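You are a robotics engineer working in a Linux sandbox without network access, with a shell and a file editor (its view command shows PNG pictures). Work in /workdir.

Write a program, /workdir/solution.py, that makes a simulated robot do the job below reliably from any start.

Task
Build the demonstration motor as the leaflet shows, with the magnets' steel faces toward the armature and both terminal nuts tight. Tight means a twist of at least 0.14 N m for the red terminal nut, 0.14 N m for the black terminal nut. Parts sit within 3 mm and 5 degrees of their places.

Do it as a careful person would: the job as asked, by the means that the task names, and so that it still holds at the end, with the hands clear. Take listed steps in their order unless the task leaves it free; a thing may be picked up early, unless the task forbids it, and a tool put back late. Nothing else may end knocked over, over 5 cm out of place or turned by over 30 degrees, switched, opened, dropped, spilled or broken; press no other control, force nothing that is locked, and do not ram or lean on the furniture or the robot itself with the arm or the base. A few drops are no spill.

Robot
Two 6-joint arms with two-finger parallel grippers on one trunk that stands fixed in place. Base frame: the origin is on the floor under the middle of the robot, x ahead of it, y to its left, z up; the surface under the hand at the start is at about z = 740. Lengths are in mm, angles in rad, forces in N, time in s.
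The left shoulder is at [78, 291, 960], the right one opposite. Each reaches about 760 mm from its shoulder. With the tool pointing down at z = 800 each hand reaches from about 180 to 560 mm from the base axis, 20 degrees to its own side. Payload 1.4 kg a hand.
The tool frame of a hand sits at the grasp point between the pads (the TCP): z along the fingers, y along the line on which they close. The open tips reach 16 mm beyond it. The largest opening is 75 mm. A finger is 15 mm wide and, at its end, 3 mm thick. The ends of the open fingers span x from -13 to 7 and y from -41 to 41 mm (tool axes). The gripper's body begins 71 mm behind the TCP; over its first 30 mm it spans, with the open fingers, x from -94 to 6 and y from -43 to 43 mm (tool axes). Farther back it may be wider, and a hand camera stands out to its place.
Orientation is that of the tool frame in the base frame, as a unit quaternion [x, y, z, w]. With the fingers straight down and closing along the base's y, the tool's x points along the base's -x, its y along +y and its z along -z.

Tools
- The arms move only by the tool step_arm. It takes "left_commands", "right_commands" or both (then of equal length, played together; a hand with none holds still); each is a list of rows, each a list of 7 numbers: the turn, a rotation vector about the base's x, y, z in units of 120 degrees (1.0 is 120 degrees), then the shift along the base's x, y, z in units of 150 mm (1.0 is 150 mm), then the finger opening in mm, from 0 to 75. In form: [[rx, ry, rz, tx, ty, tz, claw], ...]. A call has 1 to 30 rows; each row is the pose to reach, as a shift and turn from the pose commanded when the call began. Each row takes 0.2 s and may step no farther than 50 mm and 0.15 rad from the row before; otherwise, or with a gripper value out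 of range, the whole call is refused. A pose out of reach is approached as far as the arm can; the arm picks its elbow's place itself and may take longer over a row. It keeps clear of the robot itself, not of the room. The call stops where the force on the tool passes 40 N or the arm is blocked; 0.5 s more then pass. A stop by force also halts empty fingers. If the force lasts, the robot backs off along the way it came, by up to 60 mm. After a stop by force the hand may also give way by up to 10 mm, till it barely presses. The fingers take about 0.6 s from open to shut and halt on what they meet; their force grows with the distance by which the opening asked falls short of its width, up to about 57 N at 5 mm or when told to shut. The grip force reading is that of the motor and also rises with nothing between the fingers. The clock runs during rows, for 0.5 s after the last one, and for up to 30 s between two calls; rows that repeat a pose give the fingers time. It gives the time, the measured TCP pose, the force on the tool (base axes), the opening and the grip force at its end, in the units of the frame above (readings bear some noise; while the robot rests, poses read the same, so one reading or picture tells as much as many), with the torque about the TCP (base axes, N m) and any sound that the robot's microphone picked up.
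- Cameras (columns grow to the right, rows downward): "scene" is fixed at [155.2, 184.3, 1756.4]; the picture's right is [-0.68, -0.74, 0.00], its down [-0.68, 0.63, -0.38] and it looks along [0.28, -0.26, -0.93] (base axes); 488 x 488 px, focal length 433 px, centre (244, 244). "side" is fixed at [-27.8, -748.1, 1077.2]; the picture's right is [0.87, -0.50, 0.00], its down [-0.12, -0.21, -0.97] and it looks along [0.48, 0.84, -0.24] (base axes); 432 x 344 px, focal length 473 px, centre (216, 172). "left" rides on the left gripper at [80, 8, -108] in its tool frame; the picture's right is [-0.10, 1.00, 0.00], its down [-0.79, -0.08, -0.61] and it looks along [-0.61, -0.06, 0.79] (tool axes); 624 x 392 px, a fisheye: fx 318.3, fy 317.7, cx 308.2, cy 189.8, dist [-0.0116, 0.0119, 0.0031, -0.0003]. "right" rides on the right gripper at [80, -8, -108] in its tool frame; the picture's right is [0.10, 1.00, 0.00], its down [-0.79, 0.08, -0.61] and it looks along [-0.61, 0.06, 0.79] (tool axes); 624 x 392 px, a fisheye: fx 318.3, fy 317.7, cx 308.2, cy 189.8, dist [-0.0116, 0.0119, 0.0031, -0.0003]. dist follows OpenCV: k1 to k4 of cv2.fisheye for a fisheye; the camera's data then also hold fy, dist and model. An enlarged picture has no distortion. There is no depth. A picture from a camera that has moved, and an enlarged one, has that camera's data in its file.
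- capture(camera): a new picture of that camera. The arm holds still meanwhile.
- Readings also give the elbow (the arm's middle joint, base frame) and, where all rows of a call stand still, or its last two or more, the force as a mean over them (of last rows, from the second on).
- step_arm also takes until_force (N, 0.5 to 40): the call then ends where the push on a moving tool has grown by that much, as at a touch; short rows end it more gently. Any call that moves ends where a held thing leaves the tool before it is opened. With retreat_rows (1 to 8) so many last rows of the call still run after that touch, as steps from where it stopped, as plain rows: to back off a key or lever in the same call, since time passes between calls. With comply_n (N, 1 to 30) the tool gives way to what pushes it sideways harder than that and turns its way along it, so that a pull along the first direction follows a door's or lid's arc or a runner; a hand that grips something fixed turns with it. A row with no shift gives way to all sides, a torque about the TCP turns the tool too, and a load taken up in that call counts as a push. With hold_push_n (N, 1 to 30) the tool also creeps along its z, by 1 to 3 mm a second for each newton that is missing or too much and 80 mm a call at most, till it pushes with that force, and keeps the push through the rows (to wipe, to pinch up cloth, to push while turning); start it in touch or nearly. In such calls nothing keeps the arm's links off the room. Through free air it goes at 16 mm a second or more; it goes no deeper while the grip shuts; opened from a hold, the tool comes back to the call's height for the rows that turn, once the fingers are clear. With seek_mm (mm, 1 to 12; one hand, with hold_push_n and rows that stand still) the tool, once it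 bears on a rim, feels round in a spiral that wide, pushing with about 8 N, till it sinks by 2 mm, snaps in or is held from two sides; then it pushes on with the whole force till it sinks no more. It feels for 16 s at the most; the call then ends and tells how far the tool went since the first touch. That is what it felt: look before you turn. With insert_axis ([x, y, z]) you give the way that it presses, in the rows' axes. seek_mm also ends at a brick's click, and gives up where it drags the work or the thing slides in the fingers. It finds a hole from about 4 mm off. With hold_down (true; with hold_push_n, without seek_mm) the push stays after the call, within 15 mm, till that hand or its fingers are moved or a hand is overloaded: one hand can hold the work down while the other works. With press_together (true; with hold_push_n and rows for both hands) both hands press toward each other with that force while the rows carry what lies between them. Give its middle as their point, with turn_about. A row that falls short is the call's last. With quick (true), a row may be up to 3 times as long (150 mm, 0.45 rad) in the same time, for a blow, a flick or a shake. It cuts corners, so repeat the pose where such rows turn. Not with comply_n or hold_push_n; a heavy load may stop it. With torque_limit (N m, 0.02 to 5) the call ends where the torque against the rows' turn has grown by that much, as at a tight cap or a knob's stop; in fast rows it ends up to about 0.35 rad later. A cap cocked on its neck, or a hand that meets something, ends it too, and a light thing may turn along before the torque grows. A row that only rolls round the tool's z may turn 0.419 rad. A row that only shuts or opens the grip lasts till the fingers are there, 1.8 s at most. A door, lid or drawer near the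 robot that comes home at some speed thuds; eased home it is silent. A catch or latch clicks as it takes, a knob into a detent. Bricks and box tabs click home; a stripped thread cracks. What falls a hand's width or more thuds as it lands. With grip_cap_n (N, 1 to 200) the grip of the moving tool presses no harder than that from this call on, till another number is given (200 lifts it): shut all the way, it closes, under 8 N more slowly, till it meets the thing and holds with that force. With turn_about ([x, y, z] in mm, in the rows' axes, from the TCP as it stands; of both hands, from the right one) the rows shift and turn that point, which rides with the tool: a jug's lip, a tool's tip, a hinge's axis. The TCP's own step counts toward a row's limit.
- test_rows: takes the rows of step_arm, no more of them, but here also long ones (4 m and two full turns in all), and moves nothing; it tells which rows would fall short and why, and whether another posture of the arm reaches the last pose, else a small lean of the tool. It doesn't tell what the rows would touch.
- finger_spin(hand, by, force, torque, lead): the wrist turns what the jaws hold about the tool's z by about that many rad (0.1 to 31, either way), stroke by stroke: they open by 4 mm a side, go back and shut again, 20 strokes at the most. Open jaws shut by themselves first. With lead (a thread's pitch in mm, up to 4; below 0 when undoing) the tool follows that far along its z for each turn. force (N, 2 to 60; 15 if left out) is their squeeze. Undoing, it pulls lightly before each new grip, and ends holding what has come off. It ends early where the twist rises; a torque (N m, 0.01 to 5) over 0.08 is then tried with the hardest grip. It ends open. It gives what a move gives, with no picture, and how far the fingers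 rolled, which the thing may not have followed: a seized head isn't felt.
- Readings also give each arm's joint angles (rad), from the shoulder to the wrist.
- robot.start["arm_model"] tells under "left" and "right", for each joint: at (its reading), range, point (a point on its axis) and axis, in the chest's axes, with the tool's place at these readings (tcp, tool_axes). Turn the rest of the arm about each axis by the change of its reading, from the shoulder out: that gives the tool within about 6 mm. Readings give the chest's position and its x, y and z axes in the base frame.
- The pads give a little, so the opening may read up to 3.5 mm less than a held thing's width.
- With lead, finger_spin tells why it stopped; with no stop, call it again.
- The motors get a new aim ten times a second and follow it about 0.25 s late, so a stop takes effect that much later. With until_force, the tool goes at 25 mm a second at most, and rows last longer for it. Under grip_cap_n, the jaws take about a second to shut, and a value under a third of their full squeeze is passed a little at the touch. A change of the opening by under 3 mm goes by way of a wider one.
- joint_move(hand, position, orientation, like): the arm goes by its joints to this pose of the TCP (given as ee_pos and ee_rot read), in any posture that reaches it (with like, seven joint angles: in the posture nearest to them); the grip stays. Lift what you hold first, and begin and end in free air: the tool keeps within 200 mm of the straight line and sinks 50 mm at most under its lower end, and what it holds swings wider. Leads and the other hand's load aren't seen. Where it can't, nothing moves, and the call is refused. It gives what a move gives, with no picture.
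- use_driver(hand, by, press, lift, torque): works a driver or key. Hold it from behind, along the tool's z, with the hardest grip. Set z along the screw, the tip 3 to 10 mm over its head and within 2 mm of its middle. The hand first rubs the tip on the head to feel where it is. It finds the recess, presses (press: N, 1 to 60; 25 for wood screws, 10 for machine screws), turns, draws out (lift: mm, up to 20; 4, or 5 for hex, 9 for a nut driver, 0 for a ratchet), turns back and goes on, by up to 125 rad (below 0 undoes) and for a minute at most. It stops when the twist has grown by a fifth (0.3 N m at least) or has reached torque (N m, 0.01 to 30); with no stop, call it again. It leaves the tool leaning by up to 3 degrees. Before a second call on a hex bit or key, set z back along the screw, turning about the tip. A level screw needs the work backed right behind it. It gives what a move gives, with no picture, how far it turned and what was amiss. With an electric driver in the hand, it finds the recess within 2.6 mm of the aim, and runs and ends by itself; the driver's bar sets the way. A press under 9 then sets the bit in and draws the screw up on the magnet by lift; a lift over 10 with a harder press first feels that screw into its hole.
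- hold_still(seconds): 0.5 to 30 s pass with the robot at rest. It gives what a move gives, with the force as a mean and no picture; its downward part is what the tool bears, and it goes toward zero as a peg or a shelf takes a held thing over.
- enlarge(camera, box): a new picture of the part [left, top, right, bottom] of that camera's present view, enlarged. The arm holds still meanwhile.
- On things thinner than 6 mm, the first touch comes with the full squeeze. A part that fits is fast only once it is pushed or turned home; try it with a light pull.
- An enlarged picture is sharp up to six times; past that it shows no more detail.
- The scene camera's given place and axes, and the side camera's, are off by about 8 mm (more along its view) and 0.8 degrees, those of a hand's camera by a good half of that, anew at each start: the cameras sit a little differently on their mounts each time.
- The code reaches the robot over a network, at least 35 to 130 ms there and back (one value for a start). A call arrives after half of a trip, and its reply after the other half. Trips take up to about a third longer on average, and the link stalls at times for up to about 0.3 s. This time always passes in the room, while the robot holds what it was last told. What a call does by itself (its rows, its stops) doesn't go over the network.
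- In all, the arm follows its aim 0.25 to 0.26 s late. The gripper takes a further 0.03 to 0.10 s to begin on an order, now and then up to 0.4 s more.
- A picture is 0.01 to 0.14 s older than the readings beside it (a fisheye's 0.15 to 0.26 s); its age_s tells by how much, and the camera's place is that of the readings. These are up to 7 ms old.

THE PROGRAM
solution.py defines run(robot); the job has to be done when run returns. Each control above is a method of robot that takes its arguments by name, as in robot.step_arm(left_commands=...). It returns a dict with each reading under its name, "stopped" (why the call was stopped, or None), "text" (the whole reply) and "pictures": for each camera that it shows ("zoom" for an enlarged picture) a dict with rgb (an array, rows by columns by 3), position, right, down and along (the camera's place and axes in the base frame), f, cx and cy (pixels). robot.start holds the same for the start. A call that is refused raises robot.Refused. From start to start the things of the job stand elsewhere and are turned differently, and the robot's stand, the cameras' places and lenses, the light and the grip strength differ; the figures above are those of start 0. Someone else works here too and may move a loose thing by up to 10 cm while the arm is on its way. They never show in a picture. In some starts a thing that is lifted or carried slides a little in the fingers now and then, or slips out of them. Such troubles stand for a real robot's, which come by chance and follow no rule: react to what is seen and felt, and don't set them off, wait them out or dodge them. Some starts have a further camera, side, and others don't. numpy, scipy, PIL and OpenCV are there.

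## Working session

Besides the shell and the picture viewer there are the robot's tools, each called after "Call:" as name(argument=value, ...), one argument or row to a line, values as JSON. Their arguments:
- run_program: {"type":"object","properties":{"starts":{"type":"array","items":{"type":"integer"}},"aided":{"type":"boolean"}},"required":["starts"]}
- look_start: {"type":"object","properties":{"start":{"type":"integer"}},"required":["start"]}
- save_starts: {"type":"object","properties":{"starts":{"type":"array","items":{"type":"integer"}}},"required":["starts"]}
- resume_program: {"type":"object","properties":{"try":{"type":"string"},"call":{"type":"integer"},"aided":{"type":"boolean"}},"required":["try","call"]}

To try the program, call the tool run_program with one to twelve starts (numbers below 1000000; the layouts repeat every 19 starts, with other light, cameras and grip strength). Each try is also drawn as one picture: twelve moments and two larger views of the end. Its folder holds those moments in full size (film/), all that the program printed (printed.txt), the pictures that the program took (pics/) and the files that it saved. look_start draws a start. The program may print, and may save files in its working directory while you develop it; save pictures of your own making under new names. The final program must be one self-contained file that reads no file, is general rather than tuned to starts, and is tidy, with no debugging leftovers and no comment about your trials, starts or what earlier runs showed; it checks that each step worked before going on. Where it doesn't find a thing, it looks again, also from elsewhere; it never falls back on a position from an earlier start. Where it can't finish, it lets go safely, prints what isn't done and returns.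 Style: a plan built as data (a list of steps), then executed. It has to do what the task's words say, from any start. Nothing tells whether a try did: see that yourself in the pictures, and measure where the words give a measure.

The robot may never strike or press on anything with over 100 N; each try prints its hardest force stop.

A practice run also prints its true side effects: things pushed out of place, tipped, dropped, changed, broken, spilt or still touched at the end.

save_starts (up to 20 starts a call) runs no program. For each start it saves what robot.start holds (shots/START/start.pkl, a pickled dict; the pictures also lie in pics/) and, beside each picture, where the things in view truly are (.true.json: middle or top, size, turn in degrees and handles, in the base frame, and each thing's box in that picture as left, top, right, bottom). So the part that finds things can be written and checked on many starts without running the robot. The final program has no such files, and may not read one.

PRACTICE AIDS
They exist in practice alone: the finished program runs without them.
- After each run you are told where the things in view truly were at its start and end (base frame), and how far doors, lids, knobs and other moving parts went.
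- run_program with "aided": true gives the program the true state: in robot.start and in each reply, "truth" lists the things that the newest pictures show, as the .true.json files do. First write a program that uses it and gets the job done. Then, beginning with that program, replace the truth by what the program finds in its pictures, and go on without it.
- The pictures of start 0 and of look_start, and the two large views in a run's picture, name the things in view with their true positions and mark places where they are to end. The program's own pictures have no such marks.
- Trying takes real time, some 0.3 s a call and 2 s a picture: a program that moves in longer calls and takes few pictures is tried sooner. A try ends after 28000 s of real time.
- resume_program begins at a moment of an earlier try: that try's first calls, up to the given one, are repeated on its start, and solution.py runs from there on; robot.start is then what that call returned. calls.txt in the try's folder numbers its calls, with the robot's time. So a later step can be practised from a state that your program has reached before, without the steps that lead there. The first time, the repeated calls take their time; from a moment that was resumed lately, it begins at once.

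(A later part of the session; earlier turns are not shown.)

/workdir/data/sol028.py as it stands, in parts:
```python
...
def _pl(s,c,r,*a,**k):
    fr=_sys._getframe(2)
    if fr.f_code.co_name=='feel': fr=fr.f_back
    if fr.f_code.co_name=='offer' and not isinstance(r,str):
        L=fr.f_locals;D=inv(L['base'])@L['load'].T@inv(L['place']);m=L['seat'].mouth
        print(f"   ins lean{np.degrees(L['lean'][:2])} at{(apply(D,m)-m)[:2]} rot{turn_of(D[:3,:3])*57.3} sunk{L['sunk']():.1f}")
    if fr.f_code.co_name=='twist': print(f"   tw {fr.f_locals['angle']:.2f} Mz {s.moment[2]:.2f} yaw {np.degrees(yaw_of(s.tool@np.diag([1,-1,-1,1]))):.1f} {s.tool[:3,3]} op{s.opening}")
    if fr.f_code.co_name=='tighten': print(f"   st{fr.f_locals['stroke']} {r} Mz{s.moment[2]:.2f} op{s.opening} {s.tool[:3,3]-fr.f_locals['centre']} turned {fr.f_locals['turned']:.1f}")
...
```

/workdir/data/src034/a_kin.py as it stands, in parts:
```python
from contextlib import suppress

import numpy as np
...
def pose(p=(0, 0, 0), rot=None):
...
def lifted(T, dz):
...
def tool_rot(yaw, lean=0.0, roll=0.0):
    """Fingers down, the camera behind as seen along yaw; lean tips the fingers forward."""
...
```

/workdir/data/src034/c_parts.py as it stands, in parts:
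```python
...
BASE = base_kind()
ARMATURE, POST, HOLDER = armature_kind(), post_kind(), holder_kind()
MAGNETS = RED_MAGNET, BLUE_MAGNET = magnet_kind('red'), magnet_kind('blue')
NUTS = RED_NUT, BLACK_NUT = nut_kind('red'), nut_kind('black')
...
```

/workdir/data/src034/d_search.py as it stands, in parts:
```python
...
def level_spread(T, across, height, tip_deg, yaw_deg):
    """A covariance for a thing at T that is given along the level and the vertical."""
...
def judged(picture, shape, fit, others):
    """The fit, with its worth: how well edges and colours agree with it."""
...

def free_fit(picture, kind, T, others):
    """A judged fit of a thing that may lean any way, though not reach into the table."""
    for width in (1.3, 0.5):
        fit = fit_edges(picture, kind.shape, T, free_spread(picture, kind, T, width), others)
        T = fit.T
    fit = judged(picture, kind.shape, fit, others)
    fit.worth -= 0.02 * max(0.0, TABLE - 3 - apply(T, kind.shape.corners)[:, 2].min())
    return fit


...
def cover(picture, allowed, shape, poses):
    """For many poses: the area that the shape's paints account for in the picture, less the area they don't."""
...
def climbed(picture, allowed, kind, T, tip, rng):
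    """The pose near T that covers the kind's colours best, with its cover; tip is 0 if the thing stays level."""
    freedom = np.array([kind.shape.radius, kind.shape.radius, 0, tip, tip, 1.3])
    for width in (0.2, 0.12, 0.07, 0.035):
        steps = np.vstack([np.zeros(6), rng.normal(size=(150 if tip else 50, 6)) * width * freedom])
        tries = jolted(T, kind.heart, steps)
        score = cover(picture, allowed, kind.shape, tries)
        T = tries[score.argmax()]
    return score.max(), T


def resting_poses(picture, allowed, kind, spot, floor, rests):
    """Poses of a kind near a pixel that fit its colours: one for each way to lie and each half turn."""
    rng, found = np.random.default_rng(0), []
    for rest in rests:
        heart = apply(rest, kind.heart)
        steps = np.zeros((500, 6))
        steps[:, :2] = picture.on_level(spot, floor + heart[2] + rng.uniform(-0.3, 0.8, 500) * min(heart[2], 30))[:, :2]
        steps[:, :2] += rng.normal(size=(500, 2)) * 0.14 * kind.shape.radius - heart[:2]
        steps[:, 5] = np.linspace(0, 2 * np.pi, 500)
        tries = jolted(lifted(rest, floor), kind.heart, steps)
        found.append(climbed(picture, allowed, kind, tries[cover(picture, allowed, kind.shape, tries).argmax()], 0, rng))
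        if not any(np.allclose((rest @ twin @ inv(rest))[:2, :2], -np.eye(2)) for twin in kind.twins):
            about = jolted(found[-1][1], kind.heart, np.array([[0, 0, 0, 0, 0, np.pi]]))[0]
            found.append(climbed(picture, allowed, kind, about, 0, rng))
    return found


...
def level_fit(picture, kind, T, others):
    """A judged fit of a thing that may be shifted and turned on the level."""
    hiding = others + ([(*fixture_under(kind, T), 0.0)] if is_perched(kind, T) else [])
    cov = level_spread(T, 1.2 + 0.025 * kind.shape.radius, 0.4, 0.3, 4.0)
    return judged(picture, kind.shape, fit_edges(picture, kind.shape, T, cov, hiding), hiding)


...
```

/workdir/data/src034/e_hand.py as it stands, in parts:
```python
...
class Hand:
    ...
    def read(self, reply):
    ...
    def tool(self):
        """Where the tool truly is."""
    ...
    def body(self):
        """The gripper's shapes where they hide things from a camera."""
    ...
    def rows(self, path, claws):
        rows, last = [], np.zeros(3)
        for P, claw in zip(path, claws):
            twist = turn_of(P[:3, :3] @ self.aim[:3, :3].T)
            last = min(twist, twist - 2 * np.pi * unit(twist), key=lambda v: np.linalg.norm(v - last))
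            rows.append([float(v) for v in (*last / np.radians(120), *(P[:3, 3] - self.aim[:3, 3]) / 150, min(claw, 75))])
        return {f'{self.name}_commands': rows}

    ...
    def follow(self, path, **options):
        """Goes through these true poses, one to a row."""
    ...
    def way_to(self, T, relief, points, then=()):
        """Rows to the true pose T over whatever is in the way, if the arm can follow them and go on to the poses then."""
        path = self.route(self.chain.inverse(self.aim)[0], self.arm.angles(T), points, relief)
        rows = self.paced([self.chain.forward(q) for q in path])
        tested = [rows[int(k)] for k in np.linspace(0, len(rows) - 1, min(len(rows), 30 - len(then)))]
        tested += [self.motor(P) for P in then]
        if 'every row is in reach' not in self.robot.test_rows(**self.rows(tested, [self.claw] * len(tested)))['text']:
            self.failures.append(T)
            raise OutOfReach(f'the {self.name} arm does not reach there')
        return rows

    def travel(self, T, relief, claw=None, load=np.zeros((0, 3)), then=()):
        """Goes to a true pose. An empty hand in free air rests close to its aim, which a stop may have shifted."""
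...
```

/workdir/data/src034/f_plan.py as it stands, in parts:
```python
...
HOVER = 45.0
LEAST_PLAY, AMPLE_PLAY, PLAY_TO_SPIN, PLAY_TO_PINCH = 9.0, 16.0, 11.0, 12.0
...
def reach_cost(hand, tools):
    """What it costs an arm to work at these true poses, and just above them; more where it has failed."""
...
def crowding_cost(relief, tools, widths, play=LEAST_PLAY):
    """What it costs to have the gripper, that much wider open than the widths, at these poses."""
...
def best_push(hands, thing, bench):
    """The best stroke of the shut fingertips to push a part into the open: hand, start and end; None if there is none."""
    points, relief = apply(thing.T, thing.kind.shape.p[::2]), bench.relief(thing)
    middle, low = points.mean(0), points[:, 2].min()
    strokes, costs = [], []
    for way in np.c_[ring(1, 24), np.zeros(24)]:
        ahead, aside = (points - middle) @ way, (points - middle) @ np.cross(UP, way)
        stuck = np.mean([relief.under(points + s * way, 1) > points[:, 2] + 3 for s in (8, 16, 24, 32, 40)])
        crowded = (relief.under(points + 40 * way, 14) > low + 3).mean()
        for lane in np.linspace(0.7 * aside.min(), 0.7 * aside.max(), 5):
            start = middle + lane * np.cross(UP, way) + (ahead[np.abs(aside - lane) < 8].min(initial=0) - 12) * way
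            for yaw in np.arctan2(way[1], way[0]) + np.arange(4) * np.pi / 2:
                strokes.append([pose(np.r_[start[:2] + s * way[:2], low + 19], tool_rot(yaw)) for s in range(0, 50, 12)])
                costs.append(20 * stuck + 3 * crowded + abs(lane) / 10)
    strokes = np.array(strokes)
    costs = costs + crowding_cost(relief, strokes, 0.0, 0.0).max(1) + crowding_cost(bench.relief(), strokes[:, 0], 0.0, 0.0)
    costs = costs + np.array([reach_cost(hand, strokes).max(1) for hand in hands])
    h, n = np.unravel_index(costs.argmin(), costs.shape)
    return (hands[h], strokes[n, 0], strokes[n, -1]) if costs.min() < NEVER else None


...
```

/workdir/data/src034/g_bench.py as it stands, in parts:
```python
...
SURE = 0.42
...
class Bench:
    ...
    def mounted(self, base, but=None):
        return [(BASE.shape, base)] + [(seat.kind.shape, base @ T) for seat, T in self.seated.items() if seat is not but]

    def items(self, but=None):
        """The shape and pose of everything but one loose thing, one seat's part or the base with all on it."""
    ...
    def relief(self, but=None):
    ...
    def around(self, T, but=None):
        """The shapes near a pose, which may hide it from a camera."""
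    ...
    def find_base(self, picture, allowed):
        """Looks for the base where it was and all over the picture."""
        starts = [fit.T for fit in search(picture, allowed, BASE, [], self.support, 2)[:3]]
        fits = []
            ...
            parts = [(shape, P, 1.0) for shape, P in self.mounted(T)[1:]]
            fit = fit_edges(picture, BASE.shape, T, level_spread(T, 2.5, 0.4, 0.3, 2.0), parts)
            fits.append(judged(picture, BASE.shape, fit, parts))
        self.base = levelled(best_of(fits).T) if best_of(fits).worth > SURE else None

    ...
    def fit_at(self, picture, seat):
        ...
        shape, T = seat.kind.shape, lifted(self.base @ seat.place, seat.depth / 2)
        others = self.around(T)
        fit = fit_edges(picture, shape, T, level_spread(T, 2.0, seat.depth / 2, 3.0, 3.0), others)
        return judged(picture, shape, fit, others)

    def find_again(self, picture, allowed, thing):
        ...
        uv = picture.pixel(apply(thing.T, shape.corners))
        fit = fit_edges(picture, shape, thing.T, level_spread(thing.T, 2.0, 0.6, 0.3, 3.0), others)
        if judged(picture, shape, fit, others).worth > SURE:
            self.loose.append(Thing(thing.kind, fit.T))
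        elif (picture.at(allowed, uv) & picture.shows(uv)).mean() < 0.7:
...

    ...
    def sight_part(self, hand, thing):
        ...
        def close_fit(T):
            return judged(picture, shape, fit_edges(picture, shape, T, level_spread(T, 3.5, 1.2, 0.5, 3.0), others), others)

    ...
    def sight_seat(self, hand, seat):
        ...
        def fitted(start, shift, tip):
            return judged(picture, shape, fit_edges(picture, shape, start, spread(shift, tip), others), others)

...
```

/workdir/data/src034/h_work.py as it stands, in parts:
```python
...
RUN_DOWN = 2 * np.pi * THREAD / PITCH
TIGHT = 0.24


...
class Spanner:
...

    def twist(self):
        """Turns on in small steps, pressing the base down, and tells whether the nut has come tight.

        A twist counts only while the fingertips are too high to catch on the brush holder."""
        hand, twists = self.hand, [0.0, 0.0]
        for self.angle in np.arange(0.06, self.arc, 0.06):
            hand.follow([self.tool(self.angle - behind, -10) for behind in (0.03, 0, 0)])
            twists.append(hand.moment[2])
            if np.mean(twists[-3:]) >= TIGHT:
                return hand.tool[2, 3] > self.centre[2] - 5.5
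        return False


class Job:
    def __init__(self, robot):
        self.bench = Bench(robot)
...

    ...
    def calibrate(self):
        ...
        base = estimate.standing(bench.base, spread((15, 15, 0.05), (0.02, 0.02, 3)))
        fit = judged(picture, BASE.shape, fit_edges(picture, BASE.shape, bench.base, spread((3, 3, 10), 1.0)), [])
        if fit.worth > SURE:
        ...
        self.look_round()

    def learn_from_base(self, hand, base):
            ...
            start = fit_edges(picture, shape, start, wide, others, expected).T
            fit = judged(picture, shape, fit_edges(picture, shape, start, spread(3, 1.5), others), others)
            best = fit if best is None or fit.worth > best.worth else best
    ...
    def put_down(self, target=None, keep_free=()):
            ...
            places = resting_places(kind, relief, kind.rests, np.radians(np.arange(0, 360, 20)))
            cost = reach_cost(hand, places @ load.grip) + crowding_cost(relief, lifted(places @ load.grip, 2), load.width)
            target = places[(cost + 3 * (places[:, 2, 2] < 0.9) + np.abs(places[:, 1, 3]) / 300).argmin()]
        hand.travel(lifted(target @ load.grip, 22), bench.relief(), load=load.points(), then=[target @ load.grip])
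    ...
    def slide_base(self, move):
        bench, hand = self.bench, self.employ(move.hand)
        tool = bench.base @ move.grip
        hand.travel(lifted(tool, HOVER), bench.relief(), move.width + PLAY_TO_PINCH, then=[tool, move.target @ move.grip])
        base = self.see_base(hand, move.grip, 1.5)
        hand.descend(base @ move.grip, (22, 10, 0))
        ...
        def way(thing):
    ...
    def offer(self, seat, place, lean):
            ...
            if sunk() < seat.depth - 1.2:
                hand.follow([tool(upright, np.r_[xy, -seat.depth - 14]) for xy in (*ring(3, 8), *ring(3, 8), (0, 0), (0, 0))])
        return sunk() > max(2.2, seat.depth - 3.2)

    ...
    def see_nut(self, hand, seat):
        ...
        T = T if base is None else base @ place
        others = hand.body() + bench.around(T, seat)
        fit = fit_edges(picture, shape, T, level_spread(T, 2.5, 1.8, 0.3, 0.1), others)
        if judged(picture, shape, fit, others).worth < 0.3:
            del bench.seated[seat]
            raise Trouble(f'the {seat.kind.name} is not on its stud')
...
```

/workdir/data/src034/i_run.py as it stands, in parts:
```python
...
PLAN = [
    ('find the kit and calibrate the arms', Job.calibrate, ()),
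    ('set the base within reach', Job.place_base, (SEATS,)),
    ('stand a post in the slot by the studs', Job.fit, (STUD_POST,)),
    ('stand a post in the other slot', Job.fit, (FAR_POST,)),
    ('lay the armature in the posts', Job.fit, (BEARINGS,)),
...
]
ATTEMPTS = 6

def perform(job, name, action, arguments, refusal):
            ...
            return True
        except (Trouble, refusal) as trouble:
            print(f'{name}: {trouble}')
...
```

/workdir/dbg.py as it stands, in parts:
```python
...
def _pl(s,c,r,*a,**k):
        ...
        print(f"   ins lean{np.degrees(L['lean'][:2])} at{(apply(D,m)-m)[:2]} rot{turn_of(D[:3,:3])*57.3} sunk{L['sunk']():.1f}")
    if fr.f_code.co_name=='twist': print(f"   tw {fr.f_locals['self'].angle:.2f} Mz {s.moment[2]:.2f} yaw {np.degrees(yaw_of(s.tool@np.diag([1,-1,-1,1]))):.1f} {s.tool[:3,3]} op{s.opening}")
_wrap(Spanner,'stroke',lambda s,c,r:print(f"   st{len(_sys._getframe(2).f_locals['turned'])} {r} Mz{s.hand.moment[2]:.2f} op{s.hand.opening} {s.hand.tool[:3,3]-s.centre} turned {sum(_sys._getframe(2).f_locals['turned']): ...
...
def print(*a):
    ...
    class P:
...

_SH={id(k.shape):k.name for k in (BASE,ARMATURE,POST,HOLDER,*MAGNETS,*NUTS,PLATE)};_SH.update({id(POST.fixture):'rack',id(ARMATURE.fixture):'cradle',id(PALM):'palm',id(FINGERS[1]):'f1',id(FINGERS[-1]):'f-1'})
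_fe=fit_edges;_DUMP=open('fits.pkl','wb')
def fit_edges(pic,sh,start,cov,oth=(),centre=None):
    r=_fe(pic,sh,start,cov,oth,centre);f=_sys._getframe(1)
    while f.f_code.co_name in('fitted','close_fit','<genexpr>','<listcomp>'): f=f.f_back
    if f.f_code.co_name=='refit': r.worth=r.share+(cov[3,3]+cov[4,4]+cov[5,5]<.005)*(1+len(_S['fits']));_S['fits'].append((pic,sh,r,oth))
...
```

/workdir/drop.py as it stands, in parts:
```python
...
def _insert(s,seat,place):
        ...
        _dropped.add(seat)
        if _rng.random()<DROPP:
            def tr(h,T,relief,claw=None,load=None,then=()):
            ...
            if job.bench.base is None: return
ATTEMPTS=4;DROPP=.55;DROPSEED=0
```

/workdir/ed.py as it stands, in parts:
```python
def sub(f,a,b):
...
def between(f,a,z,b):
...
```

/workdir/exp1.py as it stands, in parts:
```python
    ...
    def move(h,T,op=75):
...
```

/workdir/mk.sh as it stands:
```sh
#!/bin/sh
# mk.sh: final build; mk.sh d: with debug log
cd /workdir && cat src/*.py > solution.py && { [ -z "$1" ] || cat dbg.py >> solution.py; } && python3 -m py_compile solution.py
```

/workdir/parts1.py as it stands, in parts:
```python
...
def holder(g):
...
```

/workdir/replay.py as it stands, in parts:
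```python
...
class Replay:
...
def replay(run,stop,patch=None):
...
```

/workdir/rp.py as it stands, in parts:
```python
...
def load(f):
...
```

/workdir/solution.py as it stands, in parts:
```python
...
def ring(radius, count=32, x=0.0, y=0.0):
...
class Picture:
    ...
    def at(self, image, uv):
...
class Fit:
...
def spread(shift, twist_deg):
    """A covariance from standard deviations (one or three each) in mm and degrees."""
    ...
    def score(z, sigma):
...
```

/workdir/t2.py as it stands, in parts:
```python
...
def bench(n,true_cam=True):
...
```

```bash
cd /workdir && cat > /tmp/e3.py <<'E'
from ed import *
sub('a_kin.py','from contextlib import suppress\n','''"""Builds the demonstration motor of the leaflet.

The parts are found by fitting edge models to enlarged pictures, and the arms are calibrated against the motor's base.
Each part is then picked, measured in the fingers, felt into its seat and looked at. PLAN, at the end, lists the steps.
"""
from contextlib import suppress
''')
sub('c_parts.py','MAGNETS = RED_MAGNET, BLUE_MAGNET =','RED_MAGNET, BLUE_MAGNET =')
sub('d_search.py','''        found.append(climbed(picture, allowed, kind, tries[cover(picture, allowed, kind.shape, tries).argmax()], 0, rng))
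''','''        score = cover(picture, allowed, kind.shape, tries)
        found.append(climbed(picture, allowed, kind, tries[score.argmax()], 0, rng))
''')
sub('d_search.py','''def free_fit(picture''','''def judged_fit(picture, shape, start, cov, others):
    return judged(picture, shape, fit_edges(picture, shape, start, cov, others), others)


def free_fit(picture''')
sub('d_search.py','return judged(picture, kind.shape, fit_edges(picture, kind.shape, T, cov, hiding), hiding)','return judged_fit(picture, kind.shape, T, cov, hiding)')
sub('e_hand.py','''            rows.append([float(v) for v in (*last / np.radians(120), *(P[:3, 3] - self.aim[:3, 3]) / 150, min(claw, 75))])
''','''            rows.append(np.r_[last / np.radians(120), (P - self.aim)[:3, 3] / 150, min(claw, 75)].tolist())
''')
sub('e_hand.py','"""Rows to the true pose T over whatever is in the way, if the arm can follow them and go on to the poses then."""','"""Rows to the true pose T over whatever is in the way, if the arm can follow them and go on to then."""')
sub('f_plan.py','"""The best stroke of the shut fingertips to push a part into the open: hand, start and end; None if there is none."""','"""The best stroke of the shut fingertips to push a part into the open: hand, start and end; or None."""')
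sub('f_plan.py','''            for yaw in np.arctan2(way[1], way[0]) + np.arange(4) * np.pi / 2:
                strokes.append([pose(np.r_[start[:2] + s * way[:2], low + 19], tool_rot(yaw)) for s in range(0, 50, 12)])
''','''            start[2] = low + 19
            for yaw in np.arctan2(way[1], way[0]) + np.arange(4) * np.pi / 2:
                strokes.append([pose(start + s * way, tool_rot(yaw)) for s in range(0, 50, 12)])
''')
sub('f_plan.py','''    costs = costs + crowding_cost(relief, strokes, 0.0, 0.0).max(1) + crowding_cost(bench.relief(), strokes[:, 0], 0.0, 0.0)
''','''    costs = costs + crowding_cost(relief, strokes, 0.0, 0.0).max(1)
    costs = costs + crowding_cost(bench.relief(), strokes[:, 0], 0.0, 0.0)
''')
sub('g_bench.py','''        return [(BASE.shape, base)] + [(seat.kind.shape, base @ T) for seat, T in self.seated.items() if seat is not but]
''','''        parts = [(seat.kind.shape, base @ T) for seat, T in self.seated.items() if seat is not but]
        return [(BASE.shape, base)] + parts
''')
sub('g_bench.py','return judged(picture, shape, fit_edges(picture, shape, T, level_spread(T, 3.5, 1.2, 0.5, 3.0), others), others)','return judged_fit(picture, shape, T, level_spread(T, 3.5, 1.2, 0.5, 3.0), others)')
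sub('g_bench.py','''            fit = fit_edges(picture, BASE.shape, T, level_spread(T, 2.5, 0.4, 0.3, 2.0), parts)
            fits.append(judged(picture, BASE.shape, fit, parts))
''','''            fits.append(judged_fit(picture, BASE.shape, T, level_spread(T, 2.5, 0.4, 0.3, 2.0), parts))
''')
sub('g_bench.py','''        others = self.around(T)
        fit = fit_edges(picture, shape, T, level_spread(T, 2.0, seat.depth / 2, 3.0, 3.0), others)
        return judged(picture, shape, fit, others)
''','''        return judged_fit(picture, shape, T, level_spread(T, 2.0, seat.depth / 2, 3.0, 3.0), self.around(T))
''')
sub('g_bench.py','''        fit = fit_edges(picture, shape, thing.T, level_spread(thing.T, 2.0, 0.6, 0.3, 3.0), others)
        if judged(picture, shape, fit, others).worth > SURE:
''','''        fit = judged_fit(picture, shape, thing.T, level_spread(thing.T, 2.0, 0.6, 0.3, 3.0), others)
        if fit.worth > SURE:
''')
sub('g_bench.py','return judged(picture, shape, fit_edges(picture, shape, start, spread(shift, tip), others), others)','return judged_fit(picture, shape, start, spread(shift, tip), others)')
sub('h_work.py','fit = judged(picture, BASE.shape, fit_edges(picture, BASE.shape, bench.base, spread((3, 3, 10), 1.0)), [])','fit = judged_fit(picture, BASE.shape, bench.base, spread((3, 3, 10), 1.0), [])')
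sub('h_work.py','fit = judged(picture, shape, fit_edges(picture, shape, start, spread(3, 1.5), others), others)','fit = judged_fit(picture, shape, start, spread(3, 1.5), others)')
sub('h_work.py','''        others = hand.body() + bench.around(T, seat)
        fit = fit_edges(picture, shape, T, level_spread(T, 2.5, 1.8, 0.3, 0.1), others)
        if judged(picture, shape, fit, others).worth < 0.3:
''','''        fit = judged_fit(picture, shape, T, level_spread(T, 2.5, 1.8, 0.3, 0.1), hand.body() + bench.around(T, seat))
        if fit.worth < 0.3:
''')
sub('h_work.py','''            cost = reach_cost(hand, places @ load.grip) + crowding_cost(relief, lifted(places @ load.grip, 2), load.width)
''','''            tools = places @ load.grip
            cost = reach_cost(hand, tools) + crowding_cost(relief, lifted(tools, 2), load.width)
''')
sub('h_work.py','''        tool = bench.base @ move.grip
        hand.travel(lifted(tool, HOVER), bench.relief(), move.width + PLAY_TO_PINCH, then=[tool, move.target @ move.grip])
''','''        tool, end = bench.base @ move.grip, move.target @ move.grip
        hand.travel(lifted(tool, HOVER), bench.relief(), move.width + PLAY_TO_PINCH, then=[tool, end])
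''')
sub('h_work.py','''                hand.follow([tool(upright, np.r_[xy, -seat.depth - 14]) for xy in (*ring(3, 8), *ring(3, 8), (0, 0), (0, 0))])
''','''                wiggle = np.vstack([ring(3, 8), ring(3, 8), np.zeros((2, 2))])
                hand.follow([tool(upright, np.r_[xy, -seat.depth - 14]) for xy in wiggle])
''')
between('h_work.py','    def twist(self):','class Job:','''    def twist(self):
        """Turns on in small steps, pressing the base down, and tells whether the nut has come tight.

        A twist counts only while the fingertips are too high to catch on the brush holder."""
        hand, twists = self.hand, [0.0] * 9
        for angle in np.arange(0.06, self.arc, 0.06):
            hand.follow([self.tool(angle - behind, -10) for behind in (0.03, 0, 0)])
            self.angle = angle
            twists.append(hand.moment[2])
            if np.mean(twists[-3:]) >= TIGHT or np.mean(twists[-9:]) >= STEADILY_TIGHT:
                return hand.tool[2, 3] > self.centre[2] - 5.5
        return False


''')
sub('h_work.py','''TIGHT = 0.24
''','''# Twists as the wrist reads them (N m, its own friction included): briefly, and for long where the pads slip.
TIGHT, STEADILY_TIGHT = 0.24, 0.205
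''')
sub('i_run.py','ATTEMPTS = 6','ATTEMPTS = 10')
sub('i_run.py','except (Trouble, refusal) as trouble:','except (Trouble, refusal, ValueError, IndexError) as trouble:')
s=open('dbg.py').read()
s=s.replace('*MAGNETS','RED_MAGNET,BLUE_MAGNET').replace("in('fitted','close_fit',","in('judged_fit','fitted','close_fit',").replace("fr.f_locals['self'].angle:.2f","fr.f_locals['angle']:.2f")
open('dbg.py','w').write(s)
E
python3 /tmp/e3.py && sed -i 's/\*MAGNETS/RED_MAGNET,BLUE_MAGNET/' ft.py && ./mk.sh d && awk 'length>120{print FILENAME": "FNR": "length}' src/*.py; python3 t2.py 22; cat > t24.py <<'E'
# replays a recorded run with the present solution.py: shows where it diverges
exec(open('/workdir/replay.py').read())
import io,contextlib,sys
r=sorted(glob.glob(f'/workdir/runs/{sys.argv[1]}*'))[-1];os.makedirs('/tmp/rp',exist_ok=True);os.chdir('/tmp/rp')
g={};exec(compile(open('/workdir/solution.py').read(),'sol','exec'),g);R=Replay(r,9999)
try: g['run'](R)
except Stop: print('stopped')
print('calls',R.n)
E
time python3 t24.py 034_start62
```

```text
22 basee 86/27 | platee /79 | armate 77/31 | postt 93,92/41 | red mt 81/44 | blue t 77/41 | brushr 80,80/33 | red nt 62/60 | blackt 90/53 9 4 14
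The motor is built and both nuts are tight.
calls 518
real	1m39.504s
user	2m13.908s
sys	0m0.776s
```

```bash
cd /workdir && mkdir -p data/src035 && cp src/*.py data/src035/ && sed -i 's/if _rng.random()<DROPP:/if _rng.random()<{ARMATURE:1.0,HOLDER:.8,RED_NUT:.8,BLACK_NUT:.8}.get(seat.kind,.5):/; s/^ATTEMPTS=4;DROPP=.55;DROPSEED=0/ATTEMPTS=7;DROPSEED=1/' drop.py && ./mk.sh d && cat drop.py >> solution.py && python3 -m py_compile solution.py && tail -3 solution.py
```

```text
            print('FAILED',name);perform(job,'let go',Job.clear_hands,(),robot.Refused)
            if job.bench.base is None: return
ATTEMPTS=7;DROPSEED=1
```

Call:
run_program(
  starts=[51,56,57,58,59,60,52,54],
  aided=true,
)

```text
start 51: the simulator could not run this start; take another

start 56: the program ran to its end; ended at 930 s after 497 calls; force stops 0; side effects: none; picture: runs/035_start56/film.png
truly, at the start (base frame, mm): motor base middle [542.0, 89.0, 760.0], turned 73.0 degrees; armature middle [590.0, 315.0, 774.0], turned -90.0 degrees; bearing post middle [470.0, 330.0, 771.0], turned -90.0 degrees; red field magnet middle [543.0, -283.0, 770.0], turned 109.0 degrees; brush holder middle [607.0, -292.0, 762.0], turned 83.0 degrees; bearing post middle [470.0, 270.0, 771.0], turned -90.0 degrees; blue field magnet middle [548.0, -79.0, 770.0], turned 70.0 degrees; brush holder middle [442.0, -85.0, 762.0], turned 81.0 degrees; red terminal nut middle [389.0, 140.0, 747.0], turned 144.0 degrees; black terminal nut middle [410.0, -203.0, 747.0], turned 19.0 degrees
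truly, at the end (base frame, mm): motor base middle [369.0, -22.0, 760.0], turned 37.0 degrees; armature middle [369.0, -22.0, 796.0], turned 37.0 degrees; bearing post middle [318.0, -61.0, 777.0], turned -143.0 degrees; red field magnet middle [371.0, -61.0, 783.0], turned 37.0 degrees; brush holder middle [377.0, 23.0, 781.0], turned -143.0 degrees; bearing post middle [420.0, 16.0, 777.0], turned -143.0 degrees; blue field magnet middle [333.0, -10.0, 783.0], turned -142.0 degrees; brush holder middle [416.0, -27.0, 781.0], turned 37.0 degrees; red terminal nut middle [424.0, -39.0, 784.0], turned 148.0 degrees; black terminal nut middle [369.0, 35.0, 784.0], turned -139.0 degrees
lay the armature in the posts: let go for practice
stand the blue magnet at S: let go for practice
put a brush holder on the minus stud: let go for practice
put a brush holder on the plus stud: let go for practice
screw the black nut tight on the minus stud: let go for practice

start 57: the simulator could not run this start; take another

start 58: the program ran to its end; ended at 1240 s after 610 calls; force stops 0; side effects: none; picture: runs/035_start58/film.png
truly, at the start (base frame, mm): motor base middle [482.0, -54.0, 760.0], turned -1.0 degrees; armature middle [590.0, 215.0, 774.0], turned -90.0 degrees; bearing post middle [470.0, 230.0, 771.0], turned -90.0 degrees; red field magnet middle [407.0, -412.0, 770.0], turned -117.0 degrees; brush holder middle [536.0, -310.0, 762.0], turned -167.0 degrees; bearing post middle [470.0, 170.0, 771.0], turned -90.0 degrees; blue field magnet middle [466.0, 66.0, 770.0], turned -101.0 degrees; brush holder middle [520.0, -409.0, 762.0], turned 153.0 degrees; red terminal nut middle [514.0, -206.0, 747.0], turned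 83.0 degrees; black terminal nut middle [436.0, -224.0, 747.0], turned 170.0 degrees
truly, at the end (base frame, mm): motor base middle [360.0, -58.0, 760.0], turned 16.0 degrees; armature middle [359.0, -59.0, 796.0], turned 17.0 degrees; bearing post middle [421.0, -40.0, 777.0], turned -163.0 degrees; red field magnet middle [348.0, -95.0, 783.0], turned 17.0 degrees; brush holder middle [401.0, -79.0, 781.0], turned 17.0 degrees; bearing post middle [298.0, -76.0, 777.0], turned -164.0 degrees; blue field magnet middle [330.0, -34.0, 783.0], turned -163.0 degrees; brush holder middle [383.0, -18.0, 781.0], turned -164.0 degrees; red terminal nut middle [406.0, -92.0, 784.0], turned -161.0 degrees; black terminal nut middle [380.0, -4.0, 784.0], turned -175.0 degrees
lay the armature in the posts: let go for practice
stand the red magnet at N: let go for practice
put a brush holder on the minus stud: let go for practice
put a brush holder on the plus stud: let go for practice
screw the black nut tight on the minus stud: let go for practice
screw the red nut tight on the plus stud: let go for practice

start 59: the program ran to its end; ended at 1360 s after 656 calls; force stops 0; side effects: none; picture: runs/035_start59/film.png
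truly, at the start (base frame, mm): motor base middle [514.0, -84.0, 760.0], turned 89.0 degrees; armature middle [590.0, 165.0, 774.0], turned -90.0 degrees; bearing post middle [470.0, 180.0, 771.0], turned -90.0 degrees; red field magnet middle [461.0, -235.0, 770.0], turned 81.0 degrees; brush holder middle [414.0, 64.0, 762.0], turned -166.0 degrees; bearing post middle [470.0, 120.0, 771.0], turned -90.0 degrees; blue field magnet middle [567.0, -335.0, 770.0], turned -84.0 degrees; brush holder middle [397.0, -344.0, 762.0], turned 24.0 degrees; red terminal nut middle [517.0, -286.0, 747.0], turned -179.0 degrees; black terminal nut middle [323.0, -144.0, 747.0], turned 81.0 degrees
truly, at the end (base frame, mm): motor base middle [356.0, -86.0, 760.0], turned 48.0 degrees; armature middle [355.0, -87.0, 796.0], turned 48.0 degrees; bearing post middle [313.0, -134.0, 777.0], turned -132.0 degrees; red field magnet middle [365.0, -124.0, 783.0], turned 48.0 degrees; brush holder middle [402.0, -82.0, 781.0], turned 48.0 degrees; bearing post middle [399.0, -38.0, 777.0], turned -132.0 degrees; blue field magnet middle [317.0, -81.0, 783.0], turned -132.0 degrees; brush holder middle [354.0, -39.0, 781.0], turned -132.0 degrees; red terminal nut middle [413.0, -92.0, 784.0], turned 105.0 degrees; black terminal nut middle [344.0, -30.0, 784.0], turned 169.0 degrees
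stand a post in the slot by the studs: let go for practice
lay the armature in the posts: let go for practice
put a brush holder on the plus stud: let go for practice
screw the black nut tight on the minus stud: let go for practice
screw the red nut tight on the plus stud: the red nut is not where it was
screw the red nut tight on the plus stud: let go for practice

start 60: the program ran to its end; ended at 1221 s after 630 calls; force stops 0; side effects: none; picture: runs/035_start60/film.png
truly, at the start (base frame, mm): motor base middle [499.0, -150.0, 760.0], turned 30.0 degrees; armature middle [590.0, 115.0, 774.0], turned -90.0 degrees; bearing post middle [470.0, 130.0, 771.0], turned -90.0 degrees; red field magnet middle [529.0, -512.0, 770.0], turned -10.0 degrees; brush holder middle [661.0, -370.0, 762.0], turned -65.0 degrees; bearing post middle [470.0, 70.0, 771.0], turned -90.0 degrees; blue field magnet middle [486.0, -301.0, 770.0], turned -12.0 degrees; brush holder middle [553.0, -396.0, 762.0], turned 72.0 degrees; red terminal nut middle [480.0, -488.0, 750.0], turned -4.0 degrees; black terminal nut middle [648.0, -196.0, 747.0], turned -146.0 degrees
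truly, at the end (base frame, mm): motor base middle [378.0, -87.0, 760.0], turned 48.0 degrees; armature middle [377.0, -88.0, 796.0], turned 48.0 degrees; bearing post middle [335.0, -135.0, 777.0], turned -132.0 degrees; red field magnet middle [387.0, -125.0, 783.0], turned 48.0 degrees; brush holder middle [424.0, -83.0, 781.0], turned 48.0 degrees; bearing post middle [421.0, -40.0, 777.0], turned -132.0 degrees; blue field magnet middle [339.0, -82.0, 783.0], turned -132.0 degrees; brush holder middle [377.0, -41.0, 781.0], turned -133.0 degrees; red terminal nut middle [435.0, -93.0, 784.0], turned 19.0 degrees; black terminal nut middle [366.0, -31.0, 784.0], turned -132.0 degrees
lay the armature in the posts: let go for practice
stand the blue magnet at S: let go for practice
stand the blue magnet at S: stopped in row 10 (right hand): the held thing left the tool; the commanded pose is now the measured one
stand the red magnet at N: let go for practice
put a brush holder on the plus stud: let go for practice
screw the black nut tight on the minus stud: let go for practice
screw the red nut tight on the plus stud: let go for practice

start 52: the program ran to its end; ended at 2018 s after 1063 calls; force stops 0; side effects: none; picture: runs/035_start52/film.png
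truly, at the start (base frame, mm): motor base middle [461.0, 32.0, 760.0], turned 67.0 degrees; armature middle [590.0, 315.0, 774.0], turned -90.0 degrees; bearing post middle [470.0, 330.0, 771.0], turned -90.0 degrees; red field magnet middle [597.0, 10.0, 770.0], turned 109.0 degrees; brush holder middle [628.0, -96.0, 762.0], turned 41.0 degrees; bearing post middle [470.0, 270.0, 771.0], turned -90.0 degrees; blue field magnet middle [543.0, -139.0, 770.0], turned -149.0 degrees; brush holder middle [303.0, -100.0, 762.0], turned 180.0 degrees; red terminal nut middle [565.0, -282.0, 747.0], turned 114.0 degrees; black terminal nut middle [549.0, -218.0, 747.0], turned -179.0 degrees
truly, at the end (base frame, mm): motor base middle [357.0, -31.0, 760.0], turned 48.0 degrees; armature middle [357.0, -31.0, 796.0], turned 48.0 degrees; bearing post middle [315.0, -78.0, 777.0], turned 48.0 degrees; red field magnet middle [367.0, -69.0, 783.0], turned 47.0 degrees; brush holder middle [357.0, 16.0, 781.0], turned -132.0 degrees; bearing post middle [400.0, 17.0, 777.0], turned -132.0 degrees; blue field magnet middle [319.0, -26.0, 783.0], turned -132.0 degrees; brush holder middle [404.0, -26.0, 781.0], turned 48.0 degrees; red terminal nut middle [415.0, -37.0, 784.0], turned -87.0 degrees; black terminal nut middle [366.0, 6.0, 783.0], turned -132.0 degrees
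stand a post in the slot by the studs: let go for practice
stand a post in the other slot: the post is not where it was
lay the armature in the posts: let go for practice
stand the blue magnet at S: let go for practice
put a brush holder on the minus stud: let go for practice
put a brush holder on the plus stud: let go for practice
screw the black nut tight on the minus stud: let go for practice
screw the black nut tight on the minus stud: no black nut is to be seen
screw the black nut tight on the minus stud: the black nut is not where it was
screw the black nut tight on the minus stud: no black nut is to be seen
screw the black nut tight on the minus stud: the black nut is not where it was
screw the black nut tight on the minus stud: no black nut is to be seen
screw the black nut tight on the minus stud: no black nut is to be seen
FAILED screw the black nut tight on the minus stud
screw the red nut tight on the plus stud: let go for practice
screw the red nut tight on the plus stud: something is in the way of the right hand

start 54: the program ran to its end; ended at 1193 s after 660 calls; force stops 0; side effects: none; picture: runs/035_start54/film.png
truly, at the start (base frame, mm): motor base middle [499.0, -24.0, 760.0], turned -98.0 degrees; armature middle [590.0, 215.0, 774.0], turned -90.0 degrees; bearing post middle [470.0, 230.0, 771.0], turned -90.0 degrees; red field magnet middle [468.0, -246.0, 770.0], turned -27.0 degrees; brush holder middle [618.0, -189.0, 762.0], turned 123.0 degrees; bearing post middle [470.0, 170.0, 771.0], turned -90.0 degrees; blue field magnet middle [397.0, -288.0, 770.0], turned -105.0 degrees; brush holder middle [605.0, -315.0, 762.0], turned 57.0 degrees; red terminal nut middle [405.0, -231.0, 747.0], turned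 42.0 degrees; black terminal nut middle [313.0, -45.0, 747.0], turned -85.0 degrees
truly, at the end (base frame, mm): motor base middle [356.0, 26.0, 760.0], turned -138.0 degrees; armature middle [356.0, 26.0, 796.0], turned -138.0 degrees; bearing post middle [308.0, -17.0, 777.0], turned -138.0 degrees; red field magnet middle [351.0, 65.0, 783.0], turned -138.0 degrees; brush holder middle [310.0, 27.0, 781.0], turned -138.0 degrees; bearing post middle [404.0, 69.0, 777.0], turned -138.0 degrees; blue field magnet middle [394.0, 17.0, 783.0], turned 42.0 degrees; brush holder middle [352.0, -20.0, 781.0], turned 42.0 degrees; red terminal nut middle [300.0, 38.0, 784.0], turned 71.0 degrees; black terminal nut middle [361.0, -31.0, 784.0], turned 42.0 degrees
lay the armature in the posts: let go for practice
stand the blue magnet at S: let go for practice
stand the red magnet at N: let go for practice
put a brush holder on the plus stud: let go for practice
put a brush holder on the plus stud: stopped in row 8 (right hand): the held thing left the tool; the commanded pose is now the measured one
put a brush holder on the plus stud: the brush holder has slid too far in the fingers
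screw the black nut tight on the minus stud: let go for practice
screw the black nut tight on the minus stud: the black nut had to be pushed free
```

```bash
cd /workdir; ls; cat mk.sh; wc -l src/*.py; ls -d */ | head -50
```

```text
__pycache__
an4.py
an7.py
cal.pkl
cal1.py
cal2.py
cal3.py
cal4.py
cal5.py
cal7.pkl
data
dbg.py
dev.py
drop.py
ed.py
exp1.py
exp2.py
exp3.py
exp4.py
exp7.py
exphead.py
fing.py
fing2.py
ft.py
geo.py
lay.py
lg.sh
mk.sh
mont.py
parts1.py
pics
r1.py
r10.py
r2.py
r3.py
r4.py
r5.py
r6.py
r7.py
r8.py
r9.py
rect.py
replay.py
rp.py
runs
shots
solution.py
src
start0
t1.py
t10.py
t11.py
t12.py
t13.py
t14.py
t15.py
t16.py
t17.py
t18.py
t19.py
t2.out
t2.py
t20.py
t21.py
t22.py
t23.py
t24.py
t3.py
t4.py
t5.py
t6.py
t7.py
t8.py
t8b.py
t9.py
tw.py
vm.py
x5.py
x6.py
x7.py
x8.py
xa.py
xhead.py
xr.py
#!/bin/sh
# mk.sh: final build; mk.sh d: with debug log
cd /workdir && cat src/*.py > solution.py && { [ -z "$1" ] || cat dbg.py >> solution.py; } && python3 -m py_compile solution.py
   168 src/a_kin.py
   393 src/b_shape.py
   215 src/c_parts.py
   127 src/d_calib.py
    38 src/d_relief.py
   246 src/d_search.py
   293 src/e_hand.py
   220 src/f_plan.py
   211 src/g_bench.py
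   524 src/h_work.py
    60 src/i_run.py
  2495 total
__pycache__/
data/
pics/
runs/
shots/
src/
start0/
```

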